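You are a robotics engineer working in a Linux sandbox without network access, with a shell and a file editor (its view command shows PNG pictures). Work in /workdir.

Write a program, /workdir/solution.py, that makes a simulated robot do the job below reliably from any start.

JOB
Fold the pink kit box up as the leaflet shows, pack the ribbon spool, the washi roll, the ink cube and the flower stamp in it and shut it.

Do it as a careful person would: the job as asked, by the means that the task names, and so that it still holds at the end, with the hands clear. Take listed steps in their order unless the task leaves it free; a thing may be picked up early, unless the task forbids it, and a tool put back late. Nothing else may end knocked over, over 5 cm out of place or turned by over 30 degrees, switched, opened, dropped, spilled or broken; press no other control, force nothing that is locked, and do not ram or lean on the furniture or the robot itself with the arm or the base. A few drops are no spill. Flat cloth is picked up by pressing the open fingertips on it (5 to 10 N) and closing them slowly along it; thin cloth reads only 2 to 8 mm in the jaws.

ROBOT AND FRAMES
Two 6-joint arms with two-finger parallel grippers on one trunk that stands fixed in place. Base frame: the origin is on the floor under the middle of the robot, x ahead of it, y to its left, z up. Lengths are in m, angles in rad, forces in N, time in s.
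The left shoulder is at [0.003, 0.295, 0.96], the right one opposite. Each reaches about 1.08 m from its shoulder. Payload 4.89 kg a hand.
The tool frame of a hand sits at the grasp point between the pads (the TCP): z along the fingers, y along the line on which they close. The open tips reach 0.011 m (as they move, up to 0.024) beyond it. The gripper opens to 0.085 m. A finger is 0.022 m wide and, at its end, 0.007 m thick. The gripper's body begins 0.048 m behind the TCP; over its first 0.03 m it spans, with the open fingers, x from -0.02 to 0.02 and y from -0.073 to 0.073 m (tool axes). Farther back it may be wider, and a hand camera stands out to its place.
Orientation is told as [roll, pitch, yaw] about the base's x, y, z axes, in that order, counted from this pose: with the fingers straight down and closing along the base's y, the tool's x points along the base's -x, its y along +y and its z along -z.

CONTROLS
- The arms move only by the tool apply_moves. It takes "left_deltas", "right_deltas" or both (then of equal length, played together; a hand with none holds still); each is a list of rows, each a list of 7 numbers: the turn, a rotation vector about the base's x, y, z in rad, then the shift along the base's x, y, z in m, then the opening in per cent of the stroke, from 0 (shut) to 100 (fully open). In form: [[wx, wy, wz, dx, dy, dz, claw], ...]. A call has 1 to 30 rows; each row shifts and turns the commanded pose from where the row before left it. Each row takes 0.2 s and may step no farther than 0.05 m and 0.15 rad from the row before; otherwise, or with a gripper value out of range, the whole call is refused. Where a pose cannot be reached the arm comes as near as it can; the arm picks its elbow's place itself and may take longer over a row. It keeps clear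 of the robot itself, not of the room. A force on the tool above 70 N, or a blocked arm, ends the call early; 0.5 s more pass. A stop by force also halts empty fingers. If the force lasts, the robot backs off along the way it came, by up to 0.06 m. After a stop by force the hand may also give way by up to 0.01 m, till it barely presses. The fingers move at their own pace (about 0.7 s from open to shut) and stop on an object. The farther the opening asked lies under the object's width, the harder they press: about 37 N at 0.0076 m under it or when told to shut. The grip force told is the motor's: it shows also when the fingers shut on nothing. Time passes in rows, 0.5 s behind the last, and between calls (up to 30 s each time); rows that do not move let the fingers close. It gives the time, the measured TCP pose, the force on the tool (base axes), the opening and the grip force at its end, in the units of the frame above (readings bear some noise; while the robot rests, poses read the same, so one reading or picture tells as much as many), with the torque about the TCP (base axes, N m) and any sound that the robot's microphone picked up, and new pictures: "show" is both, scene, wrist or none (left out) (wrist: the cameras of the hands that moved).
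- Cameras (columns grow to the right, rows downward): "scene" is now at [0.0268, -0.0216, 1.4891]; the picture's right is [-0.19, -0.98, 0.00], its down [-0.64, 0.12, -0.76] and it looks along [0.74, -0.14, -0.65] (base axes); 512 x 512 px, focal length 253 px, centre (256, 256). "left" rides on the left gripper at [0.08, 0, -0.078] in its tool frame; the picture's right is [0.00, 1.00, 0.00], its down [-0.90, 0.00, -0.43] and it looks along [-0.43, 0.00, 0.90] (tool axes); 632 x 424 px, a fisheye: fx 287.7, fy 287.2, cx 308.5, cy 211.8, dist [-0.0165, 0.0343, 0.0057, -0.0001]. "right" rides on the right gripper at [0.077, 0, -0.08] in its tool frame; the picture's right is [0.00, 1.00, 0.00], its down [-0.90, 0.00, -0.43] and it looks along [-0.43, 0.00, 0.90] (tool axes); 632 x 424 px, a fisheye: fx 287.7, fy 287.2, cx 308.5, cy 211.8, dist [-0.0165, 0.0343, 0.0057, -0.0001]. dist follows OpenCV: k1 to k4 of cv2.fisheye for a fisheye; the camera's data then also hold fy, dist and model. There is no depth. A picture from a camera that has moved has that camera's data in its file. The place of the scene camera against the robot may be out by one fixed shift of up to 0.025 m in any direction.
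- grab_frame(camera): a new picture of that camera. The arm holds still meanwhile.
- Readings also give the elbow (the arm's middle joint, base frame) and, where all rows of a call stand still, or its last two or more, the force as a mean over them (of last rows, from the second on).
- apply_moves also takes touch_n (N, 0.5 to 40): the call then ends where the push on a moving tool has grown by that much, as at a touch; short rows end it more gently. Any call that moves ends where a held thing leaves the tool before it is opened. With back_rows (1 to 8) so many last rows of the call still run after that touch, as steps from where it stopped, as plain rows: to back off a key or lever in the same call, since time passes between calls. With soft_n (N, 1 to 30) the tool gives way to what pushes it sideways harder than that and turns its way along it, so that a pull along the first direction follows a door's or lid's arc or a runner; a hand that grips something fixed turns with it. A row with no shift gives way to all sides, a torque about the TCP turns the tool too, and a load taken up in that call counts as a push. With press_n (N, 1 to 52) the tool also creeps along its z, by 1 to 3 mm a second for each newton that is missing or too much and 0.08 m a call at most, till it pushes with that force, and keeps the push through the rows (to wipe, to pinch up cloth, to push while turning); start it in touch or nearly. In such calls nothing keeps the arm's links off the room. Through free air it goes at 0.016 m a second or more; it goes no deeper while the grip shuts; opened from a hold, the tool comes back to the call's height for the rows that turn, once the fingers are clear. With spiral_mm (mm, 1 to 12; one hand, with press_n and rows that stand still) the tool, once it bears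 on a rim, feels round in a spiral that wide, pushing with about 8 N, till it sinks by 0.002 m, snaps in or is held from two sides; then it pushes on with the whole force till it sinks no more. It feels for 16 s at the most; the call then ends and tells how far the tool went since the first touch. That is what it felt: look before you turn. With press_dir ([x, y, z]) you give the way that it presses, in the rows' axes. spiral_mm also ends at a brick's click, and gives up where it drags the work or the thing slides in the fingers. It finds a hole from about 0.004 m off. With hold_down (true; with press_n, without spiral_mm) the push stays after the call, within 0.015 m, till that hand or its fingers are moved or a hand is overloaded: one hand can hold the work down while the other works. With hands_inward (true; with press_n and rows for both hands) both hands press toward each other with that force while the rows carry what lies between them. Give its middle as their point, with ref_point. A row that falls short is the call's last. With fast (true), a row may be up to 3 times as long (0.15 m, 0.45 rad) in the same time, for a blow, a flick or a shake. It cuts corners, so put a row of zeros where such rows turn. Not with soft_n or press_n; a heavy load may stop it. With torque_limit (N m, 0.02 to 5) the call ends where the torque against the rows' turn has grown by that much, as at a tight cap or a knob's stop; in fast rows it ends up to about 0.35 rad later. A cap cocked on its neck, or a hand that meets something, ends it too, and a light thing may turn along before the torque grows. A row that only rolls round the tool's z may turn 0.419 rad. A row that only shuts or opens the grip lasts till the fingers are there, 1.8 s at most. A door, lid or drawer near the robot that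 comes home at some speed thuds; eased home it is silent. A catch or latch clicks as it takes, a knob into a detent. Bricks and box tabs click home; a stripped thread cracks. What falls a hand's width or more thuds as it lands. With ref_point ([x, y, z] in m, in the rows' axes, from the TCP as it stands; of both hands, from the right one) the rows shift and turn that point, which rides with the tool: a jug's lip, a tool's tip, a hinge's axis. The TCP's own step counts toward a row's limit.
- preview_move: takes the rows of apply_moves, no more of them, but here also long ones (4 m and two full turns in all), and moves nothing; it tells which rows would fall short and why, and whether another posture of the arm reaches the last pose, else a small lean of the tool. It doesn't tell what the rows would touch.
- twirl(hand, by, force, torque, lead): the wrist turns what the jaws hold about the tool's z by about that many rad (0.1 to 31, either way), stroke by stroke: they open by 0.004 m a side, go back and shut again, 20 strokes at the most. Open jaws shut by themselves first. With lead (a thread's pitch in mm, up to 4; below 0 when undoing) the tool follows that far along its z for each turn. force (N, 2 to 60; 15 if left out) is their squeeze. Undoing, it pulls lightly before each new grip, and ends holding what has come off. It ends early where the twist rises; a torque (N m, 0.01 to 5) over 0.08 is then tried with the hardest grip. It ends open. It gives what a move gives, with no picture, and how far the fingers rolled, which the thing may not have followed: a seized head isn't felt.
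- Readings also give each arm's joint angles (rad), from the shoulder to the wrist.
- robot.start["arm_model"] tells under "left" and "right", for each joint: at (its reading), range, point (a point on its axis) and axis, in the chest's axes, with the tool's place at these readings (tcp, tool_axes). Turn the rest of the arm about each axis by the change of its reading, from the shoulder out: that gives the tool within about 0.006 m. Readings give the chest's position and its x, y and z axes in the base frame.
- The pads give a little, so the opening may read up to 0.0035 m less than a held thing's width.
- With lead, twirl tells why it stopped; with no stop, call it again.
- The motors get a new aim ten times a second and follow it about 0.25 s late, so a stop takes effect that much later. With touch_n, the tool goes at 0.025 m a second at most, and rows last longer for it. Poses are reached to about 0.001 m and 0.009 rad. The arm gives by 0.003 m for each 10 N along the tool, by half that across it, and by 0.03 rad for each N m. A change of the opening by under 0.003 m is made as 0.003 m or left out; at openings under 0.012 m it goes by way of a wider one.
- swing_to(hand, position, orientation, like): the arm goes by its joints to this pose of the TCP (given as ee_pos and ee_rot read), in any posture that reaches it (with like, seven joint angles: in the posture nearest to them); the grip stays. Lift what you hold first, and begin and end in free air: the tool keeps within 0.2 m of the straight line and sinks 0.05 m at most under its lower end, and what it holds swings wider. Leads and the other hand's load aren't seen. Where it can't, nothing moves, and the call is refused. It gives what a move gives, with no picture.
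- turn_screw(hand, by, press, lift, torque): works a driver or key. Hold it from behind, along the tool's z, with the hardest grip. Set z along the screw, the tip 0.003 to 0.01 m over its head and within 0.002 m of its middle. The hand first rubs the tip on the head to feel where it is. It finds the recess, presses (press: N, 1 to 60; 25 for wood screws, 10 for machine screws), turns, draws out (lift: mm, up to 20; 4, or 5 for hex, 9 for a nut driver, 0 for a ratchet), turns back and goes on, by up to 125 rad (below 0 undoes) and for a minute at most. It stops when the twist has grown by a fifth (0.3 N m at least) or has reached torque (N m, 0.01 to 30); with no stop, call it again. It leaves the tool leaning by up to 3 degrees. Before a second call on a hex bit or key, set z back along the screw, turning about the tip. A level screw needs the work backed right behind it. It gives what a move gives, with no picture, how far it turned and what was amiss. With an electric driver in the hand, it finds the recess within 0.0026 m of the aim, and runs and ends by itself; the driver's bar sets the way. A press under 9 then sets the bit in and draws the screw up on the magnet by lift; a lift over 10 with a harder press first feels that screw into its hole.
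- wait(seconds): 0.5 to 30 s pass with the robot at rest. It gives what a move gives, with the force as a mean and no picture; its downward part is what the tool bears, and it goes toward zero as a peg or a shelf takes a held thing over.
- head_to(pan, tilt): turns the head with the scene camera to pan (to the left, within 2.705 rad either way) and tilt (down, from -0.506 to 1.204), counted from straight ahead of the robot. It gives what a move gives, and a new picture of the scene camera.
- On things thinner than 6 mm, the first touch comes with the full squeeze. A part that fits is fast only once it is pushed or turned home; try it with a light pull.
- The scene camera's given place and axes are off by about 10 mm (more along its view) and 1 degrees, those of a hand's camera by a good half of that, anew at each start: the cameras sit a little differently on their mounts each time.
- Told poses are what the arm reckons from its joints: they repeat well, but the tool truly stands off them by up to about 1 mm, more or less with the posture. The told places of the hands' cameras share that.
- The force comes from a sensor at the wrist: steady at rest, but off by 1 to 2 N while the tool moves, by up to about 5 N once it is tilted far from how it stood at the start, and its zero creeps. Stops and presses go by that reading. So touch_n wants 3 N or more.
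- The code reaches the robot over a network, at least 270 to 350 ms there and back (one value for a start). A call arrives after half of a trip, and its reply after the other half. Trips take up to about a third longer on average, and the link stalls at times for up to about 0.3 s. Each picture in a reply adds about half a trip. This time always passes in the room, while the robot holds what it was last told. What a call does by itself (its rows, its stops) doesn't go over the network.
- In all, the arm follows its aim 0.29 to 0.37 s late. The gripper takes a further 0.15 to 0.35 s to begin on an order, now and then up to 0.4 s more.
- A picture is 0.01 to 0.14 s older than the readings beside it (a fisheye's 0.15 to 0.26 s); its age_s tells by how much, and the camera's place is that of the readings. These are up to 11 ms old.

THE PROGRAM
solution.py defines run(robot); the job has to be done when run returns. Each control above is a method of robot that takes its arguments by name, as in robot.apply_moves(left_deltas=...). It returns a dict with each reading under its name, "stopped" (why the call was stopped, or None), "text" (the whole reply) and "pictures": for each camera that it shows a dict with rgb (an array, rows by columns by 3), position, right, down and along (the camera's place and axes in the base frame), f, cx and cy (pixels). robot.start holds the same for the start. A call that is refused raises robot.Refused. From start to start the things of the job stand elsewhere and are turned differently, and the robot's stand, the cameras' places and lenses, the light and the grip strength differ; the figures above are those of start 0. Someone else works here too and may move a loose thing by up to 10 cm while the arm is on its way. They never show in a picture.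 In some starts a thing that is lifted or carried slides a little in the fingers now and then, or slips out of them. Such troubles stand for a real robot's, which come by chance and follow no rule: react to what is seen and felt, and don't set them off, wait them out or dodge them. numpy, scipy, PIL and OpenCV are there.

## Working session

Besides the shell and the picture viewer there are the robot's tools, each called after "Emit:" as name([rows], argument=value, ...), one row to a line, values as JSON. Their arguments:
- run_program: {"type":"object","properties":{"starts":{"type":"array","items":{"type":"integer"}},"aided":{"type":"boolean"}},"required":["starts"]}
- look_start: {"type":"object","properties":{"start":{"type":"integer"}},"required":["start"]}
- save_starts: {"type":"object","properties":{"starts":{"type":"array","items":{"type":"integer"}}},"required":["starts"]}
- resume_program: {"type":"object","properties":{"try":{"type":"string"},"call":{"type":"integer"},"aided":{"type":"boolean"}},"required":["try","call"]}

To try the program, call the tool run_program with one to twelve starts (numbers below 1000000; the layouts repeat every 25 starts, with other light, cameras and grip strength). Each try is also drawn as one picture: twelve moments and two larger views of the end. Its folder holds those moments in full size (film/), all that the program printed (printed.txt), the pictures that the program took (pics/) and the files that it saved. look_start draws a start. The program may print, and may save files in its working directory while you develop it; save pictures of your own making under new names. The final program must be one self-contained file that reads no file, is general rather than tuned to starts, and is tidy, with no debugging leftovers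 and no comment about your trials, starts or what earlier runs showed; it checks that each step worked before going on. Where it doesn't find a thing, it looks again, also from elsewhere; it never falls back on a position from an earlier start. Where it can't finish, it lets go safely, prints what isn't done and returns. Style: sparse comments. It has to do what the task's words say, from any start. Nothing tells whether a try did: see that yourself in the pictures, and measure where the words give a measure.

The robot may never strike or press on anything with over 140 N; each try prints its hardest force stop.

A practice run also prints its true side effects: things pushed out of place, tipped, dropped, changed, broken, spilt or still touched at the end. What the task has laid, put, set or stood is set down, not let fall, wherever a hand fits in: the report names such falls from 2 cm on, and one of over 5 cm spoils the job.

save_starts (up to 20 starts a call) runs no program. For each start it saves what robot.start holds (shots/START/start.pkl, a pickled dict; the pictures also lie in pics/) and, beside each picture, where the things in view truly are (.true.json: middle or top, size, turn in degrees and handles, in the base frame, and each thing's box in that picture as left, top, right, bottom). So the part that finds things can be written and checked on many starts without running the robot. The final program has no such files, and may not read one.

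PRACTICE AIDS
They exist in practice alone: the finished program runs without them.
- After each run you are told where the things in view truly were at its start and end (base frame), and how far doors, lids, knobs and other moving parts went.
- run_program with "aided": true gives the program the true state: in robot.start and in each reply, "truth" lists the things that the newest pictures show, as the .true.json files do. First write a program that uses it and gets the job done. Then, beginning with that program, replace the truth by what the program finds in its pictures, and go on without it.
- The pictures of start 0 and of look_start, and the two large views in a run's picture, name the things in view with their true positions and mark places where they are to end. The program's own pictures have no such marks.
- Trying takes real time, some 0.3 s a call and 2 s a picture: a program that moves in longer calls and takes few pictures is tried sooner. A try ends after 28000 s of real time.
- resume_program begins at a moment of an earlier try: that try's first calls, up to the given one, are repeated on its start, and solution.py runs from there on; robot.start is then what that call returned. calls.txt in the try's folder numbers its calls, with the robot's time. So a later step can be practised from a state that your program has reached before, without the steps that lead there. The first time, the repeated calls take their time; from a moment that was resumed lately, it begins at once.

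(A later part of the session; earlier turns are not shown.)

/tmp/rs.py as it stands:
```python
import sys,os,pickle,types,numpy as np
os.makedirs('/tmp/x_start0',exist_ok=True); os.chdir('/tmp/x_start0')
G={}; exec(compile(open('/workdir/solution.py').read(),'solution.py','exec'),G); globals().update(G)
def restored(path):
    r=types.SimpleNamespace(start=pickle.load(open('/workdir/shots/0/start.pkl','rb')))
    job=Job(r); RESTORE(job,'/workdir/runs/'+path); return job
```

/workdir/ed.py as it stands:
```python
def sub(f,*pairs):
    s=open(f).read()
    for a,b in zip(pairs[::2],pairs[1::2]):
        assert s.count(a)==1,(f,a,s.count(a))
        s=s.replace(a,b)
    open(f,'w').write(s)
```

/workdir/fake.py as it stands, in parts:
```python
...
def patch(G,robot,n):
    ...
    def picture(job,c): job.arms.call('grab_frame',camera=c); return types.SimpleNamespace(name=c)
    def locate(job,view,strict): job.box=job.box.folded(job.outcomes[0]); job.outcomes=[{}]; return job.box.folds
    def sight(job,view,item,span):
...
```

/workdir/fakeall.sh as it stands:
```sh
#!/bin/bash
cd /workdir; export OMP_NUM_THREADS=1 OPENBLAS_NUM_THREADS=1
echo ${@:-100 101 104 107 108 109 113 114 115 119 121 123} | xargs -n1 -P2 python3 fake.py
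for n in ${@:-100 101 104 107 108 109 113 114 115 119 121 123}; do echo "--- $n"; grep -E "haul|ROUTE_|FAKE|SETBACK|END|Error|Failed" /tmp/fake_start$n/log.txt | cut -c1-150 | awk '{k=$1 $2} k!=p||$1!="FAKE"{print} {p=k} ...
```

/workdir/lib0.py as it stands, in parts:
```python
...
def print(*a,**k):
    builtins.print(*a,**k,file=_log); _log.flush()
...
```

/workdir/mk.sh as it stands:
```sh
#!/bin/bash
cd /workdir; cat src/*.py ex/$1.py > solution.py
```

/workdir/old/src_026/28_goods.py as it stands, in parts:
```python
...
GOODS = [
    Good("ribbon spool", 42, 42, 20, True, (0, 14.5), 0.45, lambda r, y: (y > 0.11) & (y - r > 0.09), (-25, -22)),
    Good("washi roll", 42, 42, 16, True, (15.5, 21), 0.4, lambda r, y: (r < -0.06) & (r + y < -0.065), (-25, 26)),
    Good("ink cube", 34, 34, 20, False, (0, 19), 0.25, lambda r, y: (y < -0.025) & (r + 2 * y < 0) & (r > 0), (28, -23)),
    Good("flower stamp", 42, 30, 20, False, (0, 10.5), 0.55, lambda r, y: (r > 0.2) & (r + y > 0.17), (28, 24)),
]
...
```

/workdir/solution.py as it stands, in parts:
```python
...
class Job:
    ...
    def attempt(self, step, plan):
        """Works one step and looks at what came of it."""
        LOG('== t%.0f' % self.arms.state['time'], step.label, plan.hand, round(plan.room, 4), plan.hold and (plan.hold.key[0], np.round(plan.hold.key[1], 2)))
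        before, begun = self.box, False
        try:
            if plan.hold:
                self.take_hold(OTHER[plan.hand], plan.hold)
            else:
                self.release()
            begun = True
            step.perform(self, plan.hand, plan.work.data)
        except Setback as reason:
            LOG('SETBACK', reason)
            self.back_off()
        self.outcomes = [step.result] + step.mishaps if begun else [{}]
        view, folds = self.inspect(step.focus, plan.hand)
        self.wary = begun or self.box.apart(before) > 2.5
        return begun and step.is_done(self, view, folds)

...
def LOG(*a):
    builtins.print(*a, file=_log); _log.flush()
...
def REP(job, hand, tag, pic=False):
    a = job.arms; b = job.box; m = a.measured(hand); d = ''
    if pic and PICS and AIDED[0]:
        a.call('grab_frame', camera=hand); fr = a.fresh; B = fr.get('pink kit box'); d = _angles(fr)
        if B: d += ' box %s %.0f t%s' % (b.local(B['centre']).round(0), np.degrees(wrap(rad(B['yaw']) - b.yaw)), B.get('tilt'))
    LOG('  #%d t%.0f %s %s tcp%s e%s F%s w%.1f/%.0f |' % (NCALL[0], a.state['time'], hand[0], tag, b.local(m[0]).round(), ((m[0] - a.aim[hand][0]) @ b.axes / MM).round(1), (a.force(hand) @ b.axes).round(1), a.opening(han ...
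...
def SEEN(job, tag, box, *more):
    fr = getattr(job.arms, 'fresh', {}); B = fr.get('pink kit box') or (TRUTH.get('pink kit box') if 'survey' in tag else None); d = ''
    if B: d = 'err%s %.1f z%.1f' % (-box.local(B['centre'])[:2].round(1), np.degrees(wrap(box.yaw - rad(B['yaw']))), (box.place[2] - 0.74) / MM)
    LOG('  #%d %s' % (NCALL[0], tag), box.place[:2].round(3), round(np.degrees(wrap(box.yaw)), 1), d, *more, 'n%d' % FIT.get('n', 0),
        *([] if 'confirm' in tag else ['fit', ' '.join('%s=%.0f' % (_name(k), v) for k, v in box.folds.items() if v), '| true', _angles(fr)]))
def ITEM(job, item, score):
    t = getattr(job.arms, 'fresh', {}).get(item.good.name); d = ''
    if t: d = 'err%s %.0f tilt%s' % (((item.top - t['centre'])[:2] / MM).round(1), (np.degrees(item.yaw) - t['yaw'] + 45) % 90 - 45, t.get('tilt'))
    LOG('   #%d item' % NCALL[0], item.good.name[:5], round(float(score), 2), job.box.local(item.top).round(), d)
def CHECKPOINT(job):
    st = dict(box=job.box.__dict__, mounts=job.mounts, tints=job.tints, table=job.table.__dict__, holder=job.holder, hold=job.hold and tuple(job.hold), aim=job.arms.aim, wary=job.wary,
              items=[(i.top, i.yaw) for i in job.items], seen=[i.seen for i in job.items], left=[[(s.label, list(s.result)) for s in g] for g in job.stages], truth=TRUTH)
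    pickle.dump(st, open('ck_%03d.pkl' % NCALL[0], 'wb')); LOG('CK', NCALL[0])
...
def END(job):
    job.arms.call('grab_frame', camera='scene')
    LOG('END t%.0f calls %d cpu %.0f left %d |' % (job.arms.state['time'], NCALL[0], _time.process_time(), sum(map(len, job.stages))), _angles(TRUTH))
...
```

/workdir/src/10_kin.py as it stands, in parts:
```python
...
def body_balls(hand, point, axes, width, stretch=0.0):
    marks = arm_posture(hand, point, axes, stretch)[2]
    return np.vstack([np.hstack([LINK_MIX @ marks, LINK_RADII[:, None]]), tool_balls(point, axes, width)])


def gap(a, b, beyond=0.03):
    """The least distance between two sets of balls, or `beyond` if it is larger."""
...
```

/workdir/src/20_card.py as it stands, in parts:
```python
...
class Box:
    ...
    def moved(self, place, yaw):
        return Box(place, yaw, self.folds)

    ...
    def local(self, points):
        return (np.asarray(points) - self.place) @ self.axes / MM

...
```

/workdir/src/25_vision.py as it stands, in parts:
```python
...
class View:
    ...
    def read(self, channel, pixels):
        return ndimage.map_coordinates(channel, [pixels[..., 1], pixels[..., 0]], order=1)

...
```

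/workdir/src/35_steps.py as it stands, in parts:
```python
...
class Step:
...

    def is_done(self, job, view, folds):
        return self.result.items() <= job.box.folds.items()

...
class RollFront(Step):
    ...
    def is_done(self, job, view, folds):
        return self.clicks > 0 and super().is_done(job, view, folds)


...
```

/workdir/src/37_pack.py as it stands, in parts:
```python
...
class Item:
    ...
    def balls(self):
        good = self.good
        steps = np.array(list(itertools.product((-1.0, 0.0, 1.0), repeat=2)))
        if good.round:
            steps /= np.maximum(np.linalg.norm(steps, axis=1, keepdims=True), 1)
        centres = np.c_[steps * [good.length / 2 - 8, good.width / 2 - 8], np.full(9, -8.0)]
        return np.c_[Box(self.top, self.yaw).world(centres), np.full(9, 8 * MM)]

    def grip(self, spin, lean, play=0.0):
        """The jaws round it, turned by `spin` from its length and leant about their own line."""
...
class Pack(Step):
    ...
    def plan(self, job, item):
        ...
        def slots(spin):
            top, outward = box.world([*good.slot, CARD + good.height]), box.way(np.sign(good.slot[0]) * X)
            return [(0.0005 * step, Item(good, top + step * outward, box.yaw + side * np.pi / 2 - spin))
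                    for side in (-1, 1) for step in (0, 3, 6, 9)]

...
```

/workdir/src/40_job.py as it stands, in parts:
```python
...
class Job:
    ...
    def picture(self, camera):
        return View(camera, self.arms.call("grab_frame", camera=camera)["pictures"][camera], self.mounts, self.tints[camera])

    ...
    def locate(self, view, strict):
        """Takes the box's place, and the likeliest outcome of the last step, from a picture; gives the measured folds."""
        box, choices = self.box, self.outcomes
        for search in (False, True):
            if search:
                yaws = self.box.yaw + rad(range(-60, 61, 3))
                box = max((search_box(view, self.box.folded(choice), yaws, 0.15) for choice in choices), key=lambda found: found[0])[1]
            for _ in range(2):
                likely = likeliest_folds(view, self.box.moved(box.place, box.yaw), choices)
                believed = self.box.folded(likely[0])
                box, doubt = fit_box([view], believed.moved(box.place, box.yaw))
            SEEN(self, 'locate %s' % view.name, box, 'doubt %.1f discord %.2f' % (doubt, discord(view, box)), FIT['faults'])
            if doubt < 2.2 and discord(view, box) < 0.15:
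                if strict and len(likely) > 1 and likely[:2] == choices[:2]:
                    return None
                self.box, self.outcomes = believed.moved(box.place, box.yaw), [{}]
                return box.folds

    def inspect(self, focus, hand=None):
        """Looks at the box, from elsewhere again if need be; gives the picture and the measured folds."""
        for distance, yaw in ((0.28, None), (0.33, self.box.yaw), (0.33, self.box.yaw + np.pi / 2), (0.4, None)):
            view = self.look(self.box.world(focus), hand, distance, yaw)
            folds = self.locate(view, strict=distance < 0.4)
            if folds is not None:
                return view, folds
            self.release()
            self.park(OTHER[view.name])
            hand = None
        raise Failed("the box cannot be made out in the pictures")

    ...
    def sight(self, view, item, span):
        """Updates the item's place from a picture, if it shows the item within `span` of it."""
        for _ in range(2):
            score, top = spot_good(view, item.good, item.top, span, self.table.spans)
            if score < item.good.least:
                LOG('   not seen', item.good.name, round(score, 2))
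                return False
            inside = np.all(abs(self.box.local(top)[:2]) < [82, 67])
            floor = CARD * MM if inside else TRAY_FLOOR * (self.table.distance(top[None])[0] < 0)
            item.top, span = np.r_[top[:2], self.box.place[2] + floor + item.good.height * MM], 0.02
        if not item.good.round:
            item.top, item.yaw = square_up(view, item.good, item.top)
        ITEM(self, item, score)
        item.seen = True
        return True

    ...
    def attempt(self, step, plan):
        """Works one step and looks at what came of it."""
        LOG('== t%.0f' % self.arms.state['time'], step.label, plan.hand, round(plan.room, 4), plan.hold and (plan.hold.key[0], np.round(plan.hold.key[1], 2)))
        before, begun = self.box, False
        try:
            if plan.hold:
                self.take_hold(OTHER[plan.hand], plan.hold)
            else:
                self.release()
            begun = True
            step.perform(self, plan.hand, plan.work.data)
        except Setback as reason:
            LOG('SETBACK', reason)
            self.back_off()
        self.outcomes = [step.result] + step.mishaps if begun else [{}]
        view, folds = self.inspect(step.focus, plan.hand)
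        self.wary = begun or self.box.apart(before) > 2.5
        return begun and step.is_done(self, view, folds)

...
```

```bash
cd /workdir && cat > /tmp/e.py <<'E'
from ed import sub
sub('src/35_steps.py','''    def is_done(self, job, view, folds):
        return self.result''','''    def is_done(self, job, view):
        return self.result''','''    def is_done(self, job, view, folds):
        return self.clicks > 0 and super().is_done(job, view, folds)''','''    def is_done(self, job, view):
        return self.clicks > 0 and super().is_done(job, view)''')
sub('src/37_pack.py','def is_done(self, job, view, folds):','def is_done(self, job, view):')
sub('src/28_goods.py','(-25, -22)','(-28, -22)','(-25, 26)','(-28, 26)','(28, -23)','(30, -23)','(28, 24)','(30, 24)')
sub('src/40_job.py','''"""Takes the box's place, and the likeliest outcome of the last step, from a picture; gives the measured folds."""''',
'''"""Takes the box's place and the last step's outcome from a picture; if `strict`, it must tell done from undone."""''',
'''                    return None
                self.box, self.outcomes = believed.moved(box.place, box.yaw), [{}]
                return box.folds
''','''                    break
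                self.box, self.outcomes = believed.moved(box.place, box.yaw), [{}]
                return True
        return False
''','''gives the picture and the measured folds."""''','''gives the picture."""''',
'''            folds = self.locate(view, strict=distance < 0.4)
            if folds is not None:
                return view, folds
''','''            if self.locate(view, strict=distance < 0.4):
                return view
''','view, folds = self.inspect(step.focus, plan.hand)','view = self.inspect(step.focus, plan.hand)','step.is_done(self, view, folds)','step.is_done(self, view)')
sub('fake.py','return job.box.folds','return True')
E
PYTHONPATH=. python3 /tmp/e.py; ./mk.sh none
cat > /tmp/p.py <<'E'
exec(open('/tmp/rs.py').read())
import time,glob
for run in sorted(glob.glob('/workdir/runs/031_*')):
    L=open(run+'/log.txt').read().split('\n'); k=[i for i,l in enumerate(L) if 'pack the goods' in l and l.startswith('==')]
    if not k: continue
    job=restored('%s/ck_%03d.pkl'%(run[14:],int(L[k[0]-1].split()[1]))); P=job.stages[0][0]; o=[]
    for it in job.items:
        h,spin,lean,goal=P.plan(job,it); it.top,it.yaw=goal.top,goal.yaw
        others=np.vstack([x.balls() for x in job.items if x is not it]); b=body_balls(h,*goal.grip(spin,lean,6))
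        o.append('%s %.1f %s %.0f/%.0f'%(h[0],lean,job.box.local(goal.top)[:2].round(),gap(b,others)*1e3,gap(b,job.box.balls())*1e3))
    print(run[-3:],*o,sep=' | ')
E
python3 /tmp/p.py
```

```text
250 | r 0.0 [-28. -22.] 30/1 | r 0.2 [-28.  26.] 25/1 | r 0.0 [ 30. -23.] 3/2 | r 0.0 [30. 24.] 6/3
251 | r -0.2 [-28. -22.] 30/1 | r -0.2 [-28.  26.] 24/1 | r 0.0 [ 30. -23.] 3/2 | r 0.0 [30. 24.] 6/3
254 | l -0.4 [-28. -22.] 30/-1 | l 0.2 [-28.  26.] 25/1 | l -0.2 [ 30. -23.] 4/2 | l 0.0 [30. 24.] 6/3
259 | r -0.2 [-28. -22.] 30/1 | r 0.2 [-28.  26.] 25/1 | r 0.0 [ 30. -23.] 3/2 | r 0.0 [30. 24.] 6/3
261 | r 0.0 [-28. -22.] 30/1 | r 0.0 [-28.  26.] 25/1 | r 0.0 [ 30. -23.] 3/2 | r 0.0 [30. 24.] 6/3
262 | r 0.0 [-28. -22.] 30/1 | r 0.0 [-28.  26.] 25/1 | r 0.0 [ 30. -23.] 3/2 | r 0.0 [30. 24.] 6/3
264 | r 0.0 [-28. -22.] 30/1 | r 0.0 [-28.  26.] 25/1 | r 0.0 [ 30. -23.] 3/2 | r 0.0 [30. 24.] 6/3
265 | r -0.2 [-28. -22.] 30/1 | r 0.2 [-28.  26.] 25/1 | r 0.0 [ 30. -23.] 3/2 | r 0.0 [30. 24.] 6/3
268 | r 0.0 [-28. -22.] 30/1 | r 0.0 [-28.  26.] 25/1 | r 0.0 [ 30. -23.] 3/2 | r 0.0 [30. 24.] 6/3
269 | r 0.0 [-28. -22.] 30/1 | r 0.0 [-28.  26.] 25/1 | r 0.0 [ 30. -23.] 3/2 | r 0.0 [30. 24.] 6/3
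274 | r 0.0 [-28. -22.] 30/1 | r 0.0 [-28.  26.] 25/1 | r 0.0 [ 30. -23.] 3/2 | r 0.0 [30. 24.] 6/3
```

```bash
cd /workdir && cat > /tmp/e.py <<'E'
from ed import sub
sub('src/28_goods.py','(-28, -22)','(-27, -22)','(-28, 26)','(-27, 26)')
sub('src/37_pack.py','0.0005 * step,','0.0005 * abs(step),','for step in (0, 3, 6, 9)]','for step in (0, -2, 2, -5, 5)]')
E
PYTHONPATH=. python3 /tmp/e.py; ./mk.sh none; python3 /tmp/p.py | head -4
cat > strip.py <<'E'
"""Builds the final program: the sources without the development statements."""
import ast,glob,re,sys
src=''.join(open(f).read() for f in sorted(glob.glob('src/*.py')) if '90_' not in f)
lines=[l for l in src.split('\n') if not re.match(r'\s*(LOG|REP|SEEN|ITEM|CHECKPOINT|END|FIT\.update)\(',l)]
src='\n'.join(lines)
src=re.sub(r'except Setback as reason:','except Setback:',src)
assert not re.search(r'\b(LOG|REP|SEEN|ITEM|CHECKPOINT|END|FIT|traceback|pickle)\b',src)
ast.parse(src); open(sys.argv[1] if len(sys.argv)>1 else 'solution.py','w').write(src)
print(len(lines),'lines')
E
python3 strip.py /tmp/final.py; python3 -m pyflakes /tmp/final.py 2>&1 | head; awk 'length>125' /tmp/final.py | wc -l
```

```text
250 | r 0.0 [-25. -22.] 30/2 | r 0.2 [-25.  26.] 25/3 | r 0.0 [ 30. -23.] 1/2 | r 0.0 [30. 24.] 3/3
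251 | r -0.2 [-25. -22.] 30/2 | r -0.4 [-22.  26.] 20/4 | r 0.0 [ 30. -23.] 0/2 | r 0.0 [32. 24.] 2/1
254 | l -0.4 [-22. -22.] 30/4 | r -0.2 [-25.  26.] 23/3 | l -0.2 [ 32. -23.] 0/1 | l 0.0 [30. 24.] 3/3
259 | r -0.2 [-25. -22.] 30/3 | r 0.2 [-25.  26.] 25/3 | r 0.0 [ 30. -23.] 0/2 | r 0.0 [30. 24.] 3/3
1709 lines
python3.13: No module named pyflakes
19
```

```bash
cd /workdir && cat > /tmp/e.py <<'E'
from ed import sub
sub('src/37_pack.py','0.0005 * abs(step),','max(0.0005 * step, -0.004 * step),')
E
PYTHONPATH=. python3 /tmp/e.py; ./mk.sh none; python3 /tmp/p.py | head -4; ./fakeall.sh 107 115 2>&1 | tail -12
```

```text
250 | r 0.0 [-27. -22.] 30/1 | r 0.2 [-27.  26.] 25/2 | r 0.0 [ 30. -23.] 2/2 | r 0.0 [30. 24.] 5/3
251 | r -0.2 [-27. -22.] 30/1 | r 0.4 [-27.  26.] 22/0 | r 0.0 [ 30. -23.] 2/2 | r 0.0 [30. 24.] 5/3
254 | l -0.4 [-27. -22.] 30/-0 | l 0.2 [-27.  26.] 25/2 | l -0.2 [ 30. -23.] 3/2 | l 0.0 [30. 24.] 5/3
259 | r -0.2 [-27. -22.] 30/1 | r 0.2 [-27.  26.] 25/2 | r 0.0 [ 30. -23.] 2/2 | r 0.0 [30. 24.] 5/3
--- 107
haul 1 0.031 0.031 430 goals 81 trials 4 of 9 ('left', array([0.532, 0.421, 0.74 ]), -110, -133)
haul 1 0.056 0.056 766 goals 48 trials 5 of 5 ('left', array([0.638, 0.315, 0.74 ]), 33, 143)
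END t701 calls 0 cpu 46 left 0 | 
--- 115
haul 7 0.012 0.055 701 goals 1 trials 9 of 9 ('right', array([0.735, 0.003, 0.74 ]), 0, -107)
END t747 calls 0 cpu 28 left 0 | 
```

```bash
cd /workdir && cp -r src old/src_032 && python3 strip.py
```

```text
1709 lines
```

Emit:
run_program(starts=[307,302,303,305,306,308,310,313,316,317,320,321])

```text
start 307: the program ran to its end; ended at 930 s after 322 calls; force stops 0; side effects: none; picture: runs/032_start307/film.png
truly, at the start (base frame, m): pink kit box middle [0.639, 0.4, 0.741], turned 23.0 degrees; ribbon spool middle [0.925, 0.182, 0.754], turned -136.0 degrees; pink kit box inside top [0.638, 0.402, 0.743], turned 23.0 degrees; washi roll middle [0.868, 0.131, 0.752], turned -136.0 degrees; ink cube middle [0.867, 0.246, 0.754], turned -141.0 degrees; flower stamp middle [0.812, 0.197, 0.754], turned -141.0 degrees; pink kit box left back ear middle [0.507, 0.443, 0.741], turned to 0.0 degrees (shut 90.0, open 0.0); pink kit box left lid wing middle [0.483, 0.53, 0.741], turned to 0.0 degrees (shut 90.0, open 0.0); pink kit box left side middle [0.541, 0.36, 0.741], turned to -0.0 degrees (shut 90.0, open 0.0); pink kit box back wall middle [0.604, 0.484, 0.741], turned to -0.0 degrees (shut 90.0, open 0.0); pink kit box lid middle [0.571, 0.563, 0.741], turned to -0.0 degrees (shut 90.0, open 0.0); pink kit box left front ear middle [0.577, 0.275, 0.741], turned to -0.0 degrees (shut 90.0, open 0.0); pink kit box lid flap middle [0.54, 0.638, 0.741], turned to 0.0 degrees (shut 90.0, open 0.0); pink kit box front wall middle [0.674, 0.316, 0.741], turned to -0.0 degrees (shut 90.0, open 0.0); pink kit box right back ear middle [0.702, 0.524, 0.741], turned to 0.0 degrees (shut 90.0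, open 0.0); pink kit box right lid wing middle [0.658, 0.602, 0.741], turned to 0.0 degrees (shut 90.0, open 0.0)
truly, at the end (base frame, m): pink kit box inside top [0.661, 0.287, 0.743], turned 33.0 degrees; pink kit box back wall middle [0.624, 0.342, 0.766], turned to 87.3 degrees (shut 90.0, open 0.0); muslin middle [0.458, 0.813, 0.76], its own corners [[0.389, 0.758, 0.746], [0.427, 0.756, 0.741], [0.556, 0.827, 0.742], [0.412, 0.876, 0.741]], 25% lying open; pink kit box lid middle [0.658, 0.291, 0.789], turned to 92.6 degrees (shut 90.0, open 0.0); pink kit box right lid wing middle [0.724, 0.331, 0.772], turned to 89.8 degrees (shut 90.0, open 0.0); pink kit box left lid wing middle [0.595, 0.247, 0.772], turned to 89.7 degrees (shut 90.0, open 0.0); pink kit box right side middle [0.73, 0.33, 0.766], turned to 89.5 degrees (shut 90.0, open 0.0); pink kit box left side middle [0.593, 0.24, 0.766], turned to 89.5 degrees (shut 90.0, open 0.0); door middle [0.546, -0.546, 0.999], turned to 0.0 degrees (shut 0.0, open 100.0); leaflet middle [0.622, 0.932, 0.873], turned -45.0 degrees; pink kit box wall top middle [0.696, 0.232, 0.789], turned to 92.8 degrees (shut 90.0, open 0.0); pink kit box lid flap middle [0.692, 0.239, 0.77], turned to 87.0 degrees (shut 90.0, open 0.0); pink kit box inner wall middle [0.694, 0.235, 0.765], turned to 86.3 degrees (shut 90.0, open 0.0); pink kit box front wall middle [0.698, 0.229, 0.766], turned to 89.4 degrees (shut 90.0, open 0.0); pink baby t-shirt middle [0.887, 0.657, 0.77], its own corners (two of the hem, then the upper outer ends) [[0.869, 0.589, 0.742], [0.883, 0.633, 0.741], [0.975, 0.676, 0.744], [0.792, 0.691, 0.741]], the middle of its top edge [0.908, 0.741, 0.749], 24% lying open
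truly, parts that move: pink kit box left back ear turns from 90 (shut) to 0 (open) degrees: 0 at the start, -14.6 to 151.9 on the way, 89.4 at the end; pink kit box left lid wing turns from 90 (shut) to 0 (open) degrees: 0 at the start, 0 to 153.2 on the way, 89.7 at the end; pink kit box left side turns from 90 (shut) to 0 (open) degrees: -0 at the start, -0 to 141.5 on the way, 89.5 at the end; pink kit box back wall turns from 90 (shut) to 0 (open) degrees: -0 at the start, -0.6 to 90.5 on the way, 87.3 at the end; pink kit box lid turns from 90 (shut) to 0 (open) degrees: -0 at the start, -0.1 to 92.7 on the way, 92.6 at the end; pink kit box left front ear turns from 90 (shut) to 0 (open) degrees: -0 at the start, -14.6 to 148.6 on the way, 89.6 at the end; pink kit box lid flap turns from 90 (shut) to 0 (open) degrees: 0 at the start, 0 to 136 on the way, 87 at the end; pink kit box front wall turns from 90 (shut) to 0 (open) degrees: -0 at the start, -7.1 to 91.4 on the way, 89.4 at the end

start 302: the program ran to its end; ended at 864 s after 297 calls; force stops 0; side effects: none; picture: runs/032_start302/film.png
truly, at the start (base frame, m): pink kit box middle [0.82, -0.044, 0.741], turned 25.0 degrees; ribbon spool middle [0.836, -0.37, 0.754], turned -23.0 degrees; pink kit box inside top [0.819, -0.042, 0.743], turned 25.0 degrees; washi roll middle [0.905, -0.402, 0.752], turned -23.0 degrees; ink cube middle [0.799, -0.447, 0.754], turned -28.0 degrees; flower stamp middle [0.866, -0.479, 0.754], turned -28.0 degrees; pink kit box left lid wing middle [0.658, 0.078, 0.741], turned to 0.0 degrees (shut 90.0, open 0.0); pink kit box left back ear middle [0.686, -0.007, 0.741], turned to 0.0 degrees (shut 90.0, open 0.0); pink kit box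 lid middle [0.745, 0.116, 0.741], turned to -0.0 degrees (shut 90.0, open 0.0); pink kit box left side middle [0.724, -0.089, 0.741], turned to -0.0 degrees (shut 90.0, open 0.0); pink kit box lid flap middle [0.71, 0.189, 0.741], turned to 0.0 degrees (shut 90.0, open 0.0); pink kit box back wall middle [0.781, 0.039, 0.741], turned to -0.0 degrees (shut 90.0, open 0.0); goods tray middle [0.852, -0.425, 0.746], turned -25.0 degrees; pink kit box left front ear middle [0.764, -0.172, 0.741], turned to -0.0 degrees (shut 90.0, open 0.0)
truly, at the end (base frame, m): pink kit box inside top [0.74, -0.016, 0.743], turned -14.0 degrees; pink kit box wall top middle [0.725, -0.079, 0.79], turned to 89.6 degrees (shut 90.0, open 0.0); pink kit box front wall middle [0.724, -0.083, 0.766], turned to 89.4 degrees (shut 90.0, open 0.0); pink kit box inner wall middle [0.726, -0.076, 0.766], turned to 89.5 degrees (shut 90.0, open 0.0); pink kit box lid flap middle [0.727, -0.071, 0.771], turned to 87.5 degrees (shut 90.0, open 0.0); pink kit box left lid wing middle [0.666, 0.005, 0.772], turned to 89.6 degrees (shut 90.0, open 0.0); pink kit box left side middle [0.661, 0.002, 0.766], turned to 89.5 degrees (shut 90.0, open 0.0); pink kit box back wall middle [0.756, 0.048, 0.766], turned to 87.3 degrees (shut 90.0, open 0.0); pink kit box lid middle [0.742, -0.011, 0.79], turned to 92.0 degrees (shut 90.0, open 0.0); goods tray middle [0.853, -0.425, 0.746], turned -25.0 degrees
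truly, parts that move: pink kit box left lid wing turns from 90 (shut) to 0 (open) degrees: 0 at the start, 0 to 151.8 on the way, 89.6 at the end; pink kit box left back ear turns from 90 (shut) to 0 (open) degrees: 0 at the start, -6.3 to 151.6 on the way, 89.4 at the end; pink kit box lid turns from 90 (shut) to 0 (open) degrees: -0 at the start, -0.1 to 92.2 on the way, 92 at the end; pink kit box left side turns from 90 (shut) to 0 (open) degrees: -0 at the start, -0 to 137.6 on the way, 89.5 at the end; pink kit box lid flap turns from 90 (shut) to 0 (open) degrees: 0 at the start, 0 to 127.9 on the way, 87.5 at the end; pink kit box back wall turns from 90 (shut) to 0 (open) degrees: -0 at the start, -8 to 90.5 on the way, 87.3 at the end; pink kit box left front ear turns from 90 (shut) to 0 (open) degrees: -0 at the start, -6.3 to 151.8 on the way, 89.6 at the end; pink kit box right lid wing turns from 90 (shut) to 0 (open) degrees: 0 at the start, 0 to 151.5 on the way, 89.4 at the end

start 303: the program ran to its end; ended at 871 s after 307 calls; force stops 0; side effects: none; picture: runs/032_start303/film.png
truly, at the start (base frame, m): pink kit box middle [0.798, -0.074, 0.741], turned 26.0 degrees; ribbon spool middle [0.883, -0.41, 0.754], turned -138.0 degrees; pink kit box inside top [0.797, -0.072, 0.743], turned 26.0 degrees; washi roll middle [0.824, -0.458, 0.752], turned -138.0 degrees; ink cube middle [0.828, -0.343, 0.754], turned -143.0 degrees; flower stamp middle [0.771, -0.39, 0.754], turned -143.0 degrees; pink kit box left lid wing middle [0.633, 0.044, 0.741], turned to 0.0 degrees (shut 90.0, open 0.0); pink kit box left back ear middle [0.664, -0.04, 0.741], turned to 0.0 degrees (shut 90.0, open 0.0); pink kit box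 lid flap middle [0.683, 0.157, 0.741], turned to -0.0 degrees (shut 90.0, open 0.0); pink kit box lid middle [0.72, 0.084, 0.741], turned to -0.0 degrees (shut 90.0, open 0.0); pink kit box back wall middle [0.758, 0.008, 0.741], turned to -0.0 degrees (shut 90.0, open 0.0); pink kit box left side middle [0.704, -0.121, 0.741], turned to -0.0 degrees (shut 90.0, open 0.0); pink kit box right lid wing middle [0.803, 0.129, 0.741], turned to 0.0 degrees (shut 90.0, open 0.0); pink kit box right back ear middle [0.852, 0.054, 0.741], turned to 0.0 degrees (shut 90.0, open 0.0); pink kit box left front ear middle [0.745, -0.203, 0.741], turned to -0.0 degrees (shut 90.0, open 0.0); pink kit box right side middle [0.893, -0.027, 0.741], turned to 0.0 degrees (shut 90.0, open 0.0)
truly, at the end (base frame, m): pink kit box inside top [0.74, -0.012, 0.743], turned -13.0 degrees; pink kit box wall top middle [0.726, -0.076, 0.79], turned to 89.6 degrees (shut 90.0, open 0.0); pink kit box front wall middle [0.725, -0.079, 0.766], turned to 89.4 degrees (shut 90.0, open 0.0); pink kit box inner wall middle [0.727, -0.072, 0.766], turned to 89.6 degrees (shut 90.0, open 0.0); pink kit box lid flap middle [0.727, -0.068, 0.77], turned to 87.0 degrees (shut 90.0, open 0.0); pink kit box left lid wing middle [0.665, 0.007, 0.772], turned to 89.9 degrees (shut 90.0, open 0.0); pink kit box left side middle [0.66, 0.004, 0.766], turned to 89.5 degrees (shut 90.0, open 0.0); pink kit box back wall middle [0.754, 0.052, 0.766], turned to 87.3 degrees (shut 90.0, open 0.0); goods tray middle [0.827, -0.401, 0.746], turned -140.0 degrees; pink kit box lid middle [0.741, -0.007, 0.789], turned to 92.6 degrees (shut 90.0, open 0.0)
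truly, parts that move: pink kit box left lid wing turns from 90 (shut) to 0 (open) degrees: 0 at the start, 0 to 152 on the way, 89.9 at the end; pink kit box left back ear turns from 90 (shut) to 0 (open) degrees: 0 at the start, -8.1 to 147.4 on the way, 89.4 at the end; pink kit box lid flap turns from 90 (shut) to 0 (open) degrees: -0 at the start, -0 to 125.3 on the way, 87 at the end; pink kit box lid turns from 90 (shut) to 0 (open) degrees: -0 at the start, -0.1 to 92.6 on the way, 92.6 at the end; pink kit box back wall turns from 90 (shut) to 0 (open) degrees: -0 at the start, -6.5 to 90.5 on the way, 87.3 at the end; pink kit box left side turns from 90 (shut) to 0 (open) degrees: -0 at the start, -0 to 138.5 on the way, 89.5 at the end; pink kit box right lid wing turns from 90 (shut) to 0 (open) degrees: 0 at the start, 0 to 150.3 on the way, 88.6 at the end; pink kit box right back ear turns from 90 (shut) to 0 (open) degrees: 0 at the start, -9.2 to 151.9 on the way, 89.4 at the end

start 305: the program ran to its end; ended at 848 s after 302 calls; force stops 0; side effects: none; picture: runs/032_start305/film.png
truly, at the start (base frame, m): pink kit box middle [0.772, -0.118, 0.741], turned 23.0 degrees; ribbon spool middle [0.919, -0.426, 0.754], turned -173.0 degrees; pink kit box inside top [0.771, -0.116, 0.743], turned 23.0 degrees; washi roll middle [0.843, -0.433, 0.752], turned -173.0 degrees; ink cube middle [0.911, -0.34, 0.754], turned -178.0 degrees; flower stamp middle [0.838, -0.347, 0.754], turned -178.0 degrees; pink kit box left front ear middle [0.712, -0.244, 0.741], turned to -0.0 degrees (shut 90.0, open 0.0); pink kit box left lid wing middle [0.614, 0.009, 0.741], turned to 0.0 degrees (shut 90.0, open 0.0); pink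 kit box lid flap middle [0.67, 0.118, 0.741], turned to 0.0 degrees (shut 90.0, open 0.0); pink kit box lid middle [0.702, 0.044, 0.741], turned to -0.0 degrees (shut 90.0, open 0.0); pink kit box left side middle [0.675, -0.16, 0.741], turned to -0.0 degrees (shut 90.0, open 0.0); pink kit box left back ear middle [0.639, -0.077, 0.741], turned to 0.0 degrees (shut 90.0, open 0.0); pink kit box back wall middle [0.736, -0.034, 0.741], turned to -0.0 degrees (shut 90.0, open 0.0); pink kit box right lid wing middle [0.788, 0.084, 0.741], turned to 0.0 degrees (shut 90.0, open 0.0); pink kit box inner wall middle [0.829, -0.251, 0.741], turned to 0.0 degrees (shut 90.0, open 0.0); pink kit box wall top middle [0.819, -0.226, 0.741], turned to -0.0 degrees (shut 90.0, open 0.0)
truly, at the end (base frame, m): pink kit box inside top [0.731, -0.001, 0.743], turned 0.0 degrees; pink kit box wall top middle [0.73, -0.066, 0.79], turned to 90.5 degrees (shut 90.0, open 0.0); pink kit box front wall middle [0.73, -0.069, 0.766], turned to 89.4 degrees (shut 90.0, open 0.0); pink kit box left lid wing middle [0.654, 0.002, 0.772], turned to 90.2 degrees (shut 90.0, open 0.0); pink kit box back wall middle [0.731, 0.065, 0.766], turned to 87.3 degrees (shut 90.0, open 0.0); pink kit box left side middle [0.649, -0.002, 0.766], turned to 89.5 degrees (shut 90.0, open 0.0); pink kit box inner wall middle [0.73, -0.062, 0.766], turned to 88.6 degrees (shut 90.0, open 0.0); pink kit box lid flap middle [0.73, -0.058, 0.77], turned to 87.1 degrees (shut 90.0, open 0.0); pink kit box lid middle [0.731, 0.005, 0.79], turned to 92.4 degrees (shut 90.0, open 0.0)
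truly, parts that move: pink kit box left front ear turns from 90 (shut) to 0 (open) degrees: -0 at the start, -13.9 to 150.2 on the way, 89.6 at the end; pink kit box left lid wing turns from 90 (shut) to 0 (open) degrees: 0 at the start, 0 to 154.9 on the way, 90.2 at the end; pink kit box lid flap turns from 90 (shut) to 0 (open) degrees: 0 at the start, 0 to 130.1 on the way, 87.1 at the end; pink kit box lid turns from 90 (shut) to 0 (open) degrees: -0 at the start, -0.3 to 92.6 on the way, 92.4 at the end; pink kit box left side turns from 90 (shut) to 0 (open) degrees: -0 at the start, -0 to 141.2 on the way, 89.5 at the end; pink kit box left back ear turns from 90 (shut) to 0 (open) degrees: 0 at the start, -13.9 to 148.3 on the way, 89.4 at the end; pink kit box back wall turns from 90 (shut) to 0 (open) degrees: -0 at the start, -7.7 to 90.5 on the way, 87.3 at the end; pink kit box right lid wing turns from 90 (shut) to 0 (open) degrees: 0 at the start, 0 to 153.6 on the way, 90.6 at the end

start 306: the program ran to its end; ended at 916 s after 323 calls; force stops 0; side effects: none; picture: runs/032_start306/film.png
truly, at the start (base frame, m): pink kit box middle [0.765, -0.106, 0.741], turned -47.0 degrees; ribbon spool middle [0.739, -0.364, 0.754], turned -72.0 degrees; pink kit box inside top [0.766, -0.105, 0.743], turned -47.0 degrees; washi roll middle [0.759, -0.437, 0.752], turned -72.0 degrees; ink cube middle [0.656, -0.387, 0.754], turned -77.0 degrees; flower stamp middle [0.676, -0.458, 0.754], turned -77.0 degrees; pink kit box left front ear middle [0.626, -0.092, 0.741], turned to -0.0 degrees (shut 90.0, open 0.0); pink kit box left side middle [0.693, -0.029, 0.741], turned to -0.0 degrees (shut 90.0, open 0.0); pink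 kit box wall top middle [0.679, -0.186, 0.741], turned to -0.0 degrees (shut 90.0, open 0.0); pink kit box front wall middle [0.699, -0.168, 0.741], turned to -0.0 degrees (shut 90.0, open 0.0); pink kit box inner wall middle [0.659, -0.205, 0.741], turned to 0.0 degrees (shut 90.0, open 0.0); pink kit box left back ear middle [0.759, 0.033, 0.741], turned to 0.0 degrees (shut 90.0, open 0.0); goods tray middle [0.708, -0.412, 0.746], turned -74.0 degrees; pink kit box back wall middle [0.831, -0.044, 0.741], turned to -0.0 degrees (shut 90.0, open 0.0); pink kit box right front ear middle [0.77, -0.246, 0.741], turned to -0.0 degrees (shut 90.0, open 0.0); pink kit box left lid wing middle [0.831, 0.086, 0.741], turned to 0.0 degrees (shut 90.0, open 0.0)
truly, at the end (base frame, m): pink kit box inside top [0.672, -0.019, 0.743], turned 0.0 degrees; pink kit box wall top middle [0.672, -0.084, 0.79], turned to 90.1 degrees (shut 90.0, open 0.0); pink kit box front wall middle [0.672, -0.087, 0.766], turned to 89.4 degrees (shut 90.0, open 0.0); pink kit box lid flap middle [0.672, -0.076, 0.771], turned to 87.3 degrees (shut 90.0, open 0.0); pink kit box inner wall middle [0.672, -0.08, 0.766], turned to 89.0 degrees (shut 90.0, open 0.0); goods tray middle [0.708, -0.412, 0.746], turned -74.0 degrees; pink kit box left side middle [0.59, -0.02, 0.766], turned to 89.5 degrees (shut 90.0, open 0.0); pink kit box left lid wing middle [0.595, -0.016, 0.772], turned to 89.3 degrees (shut 90.0, open 0.0); pink kit box back wall middle [0.672, 0.047, 0.766], turned to 87.3 degrees (shut 90.0, open 0.0); pink kit box lid middle [0.672, -0.013, 0.79], turned to 92.2 degrees (shut 90.0, open 0.0); pink kit box right lid wing middle [0.75, -0.016, 0.772], turned to 88.4 degrees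 (shut 90.0, open 0.0); pink kit box right side middle [0.754, -0.021, 0.766], turned to 89.5 degrees (shut 90.0, open 0.0)
truly, parts that move: pink kit box left front ear turns from 90 (shut) to 0 (open) degrees: -0 at the start, -5.9 to 150 on the way, 89.6 at the end; pink kit box left side turns from 90 (shut) to 0 (open) degrees: -0 at the start, -0 to 137.4 on the way, 89.5 at the end; pink kit box wall top turns from 90 (shut) to 0 (open) degrees: -0 at the start, -0.3 to 97.6 on the way, 90.1 at the end; pink kit box front wall turns from 90 (shut) to 0 (open) degrees: -0 at the start, -7.2 to 93.6 on the way, 89.4 at the end; pink kit box inner wall turns from 90 (shut) to 0 (open) degrees: 0 at the start, -1.6 to 109.7 on the way, 89 at the end; pink kit box left back ear turns from 90 (shut) to 0 (open) degrees: 0 at the start, -5.9 to 151.4 on the way, 89.4 at the end; pink kit box back wall turns from 90 (shut) to 0 (open) degrees: -0 at the start, -6.4 to 90.5 on the way, 87.3 at the end; pink kit box right front ear turns from 90 (shut) to 0 (open) degrees: -0 at the start, -8.3 to 152 on the way, 89.6 at the end

start 308: the program ran to its end; ended at 904 s after 325 calls; force stops 0; side effects: none; picture: runs/032_start308/film.png
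truly, at the start (base frame, m): pink kit box middle [0.832, -0.053, 0.741], turned -168.0 degrees; ribbon spool middle [0.89, -0.495, 0.754], turned 177.0 degrees; pink kit box inside top [0.832, -0.055, 0.743], turned -168.0 degrees; washi roll middle [0.814, -0.487, 0.752], turned 177.0 degrees; ink cube middle [0.899, -0.409, 0.754], turned 171.0 degrees; flower stamp middle [0.826, -0.402, 0.754], turned 171.0 degrees; pink kit box right front ear middle [0.709, 0.015, 0.741], turned to -0.0 degrees (shut 90.0, open 0.0); pink kit box right side middle [0.728, -0.075, 0.741], turned to -0.0 degrees (shut 90.0, open 0.0); pink kit box wall top middle [0.807, 0.062, 0.741], turned to -0.0 degrees (shut 90.0, open 0.0); pink kit box inner wall middle [0.801, 0.089, 0.741], turned to 0.0 degrees (shut 90.0, open 0.0); pink kit box front wall middle [0.813, 0.036, 0.741], turned to -0.0 degrees (shut 90.0, open 0.0); pink kit box right back ear middle [0.748, -0.163, 0.741], turned to 0.0 degrees (shut 90.0, open 0.0)
truly, at the end (base frame, m): pink kit box middle [0.671, 0.011, 0.741], turned -154.0 degrees; pink kit box wall top middle [0.644, 0.068, 0.79], turned to 90.6 degrees (shut 90.0, open 0.0); pink kit box right back ear middle [0.65, -0.07, 0.766], turned to 89.4 degrees (shut 90.0, open 0.0); pink kit box front wall middle [0.642, 0.071, 0.766], turned to 89.4 degrees (shut 90.0, open 0.0); pink kit box right lid wing middle [0.604, -0.026, 0.772], turned to 90.5 degrees (shut 90.0, open 0.0); pink kit box inner wall middle [0.645, 0.065, 0.766], turned to 88.6 degrees (shut 90.0, open 0.0); pink kit box lid flap middle [0.647, 0.061, 0.771], turned to 87.3 degrees (shut 90.0, open 0.0); pink kit box right side middle [0.598, -0.025, 0.766], turned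 to 89.5 degrees (shut 90.0, open 0.0); pink kit box back wall middle [0.701, -0.05, 0.766], turned to 87.3 degrees (shut 90.0, open 0.0); pink kit box lid middle [0.675, 0.005, 0.79], turned to 92.2 degrees (shut 90.0, open 0.0); pink kit box left lid wing middle [0.743, 0.041, 0.772], turned to 89.7 degrees (shut 90.0, open 0.0); pink kit box left side middle [0.745, 0.047, 0.766], turned to 89.5 degrees (shut 90.0, open 0.0); pink kit box left back ear middle [0.749, -0.022, 0.766], turned to 89.4 degrees (shut 90.0, open 0.0)
truly, parts that move: pink kit box right front ear turns from 90 (shut) to 0 (open) degrees: -0 at the start, -12.5 to 146.8 on the way, 89.6 at the end; pink kit box right side turns from 90 (shut) to 0 (open) degrees: -0 at the start, -0 to 140.5 on the way, 89.5 at the end; pink kit box wall top turns from 90 (shut) to 0 (open) degrees: -0 at the start, -0 to 97.6 on the way, 90.6 at the end; pink kit box inner wall turns from 90 (shut) to 0 (open) degrees: 0 at the start, -1.6 to 110.3 on the way, 88.6 at the end; pink kit box front wall turns from 90 (shut) to 0 (open) degrees: -0 at the start, -0 to 93.1 on the way, 89.4 at the end; pink kit box right back ear turns from 90 (shut) to 0 (open) degrees: 0 at the start, -12.5 to 147.7 on the way, 89.4 at the end; pink kit box right lid wing turns from 90 (shut) to 0 (open) degrees: 0 at the start, 0 to 153.3 on the way, 90.5 at the end; pink kit box lid flap turns from 90 (shut) to 0 (open) degrees: 0 at the start, 0 to 135.4 on the way, 87.3 at the end

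start 310: the program ran to its end; ended at 876 s after 309 calls; force stops 0; side effects: none; picture: runs/032_start310/film.png
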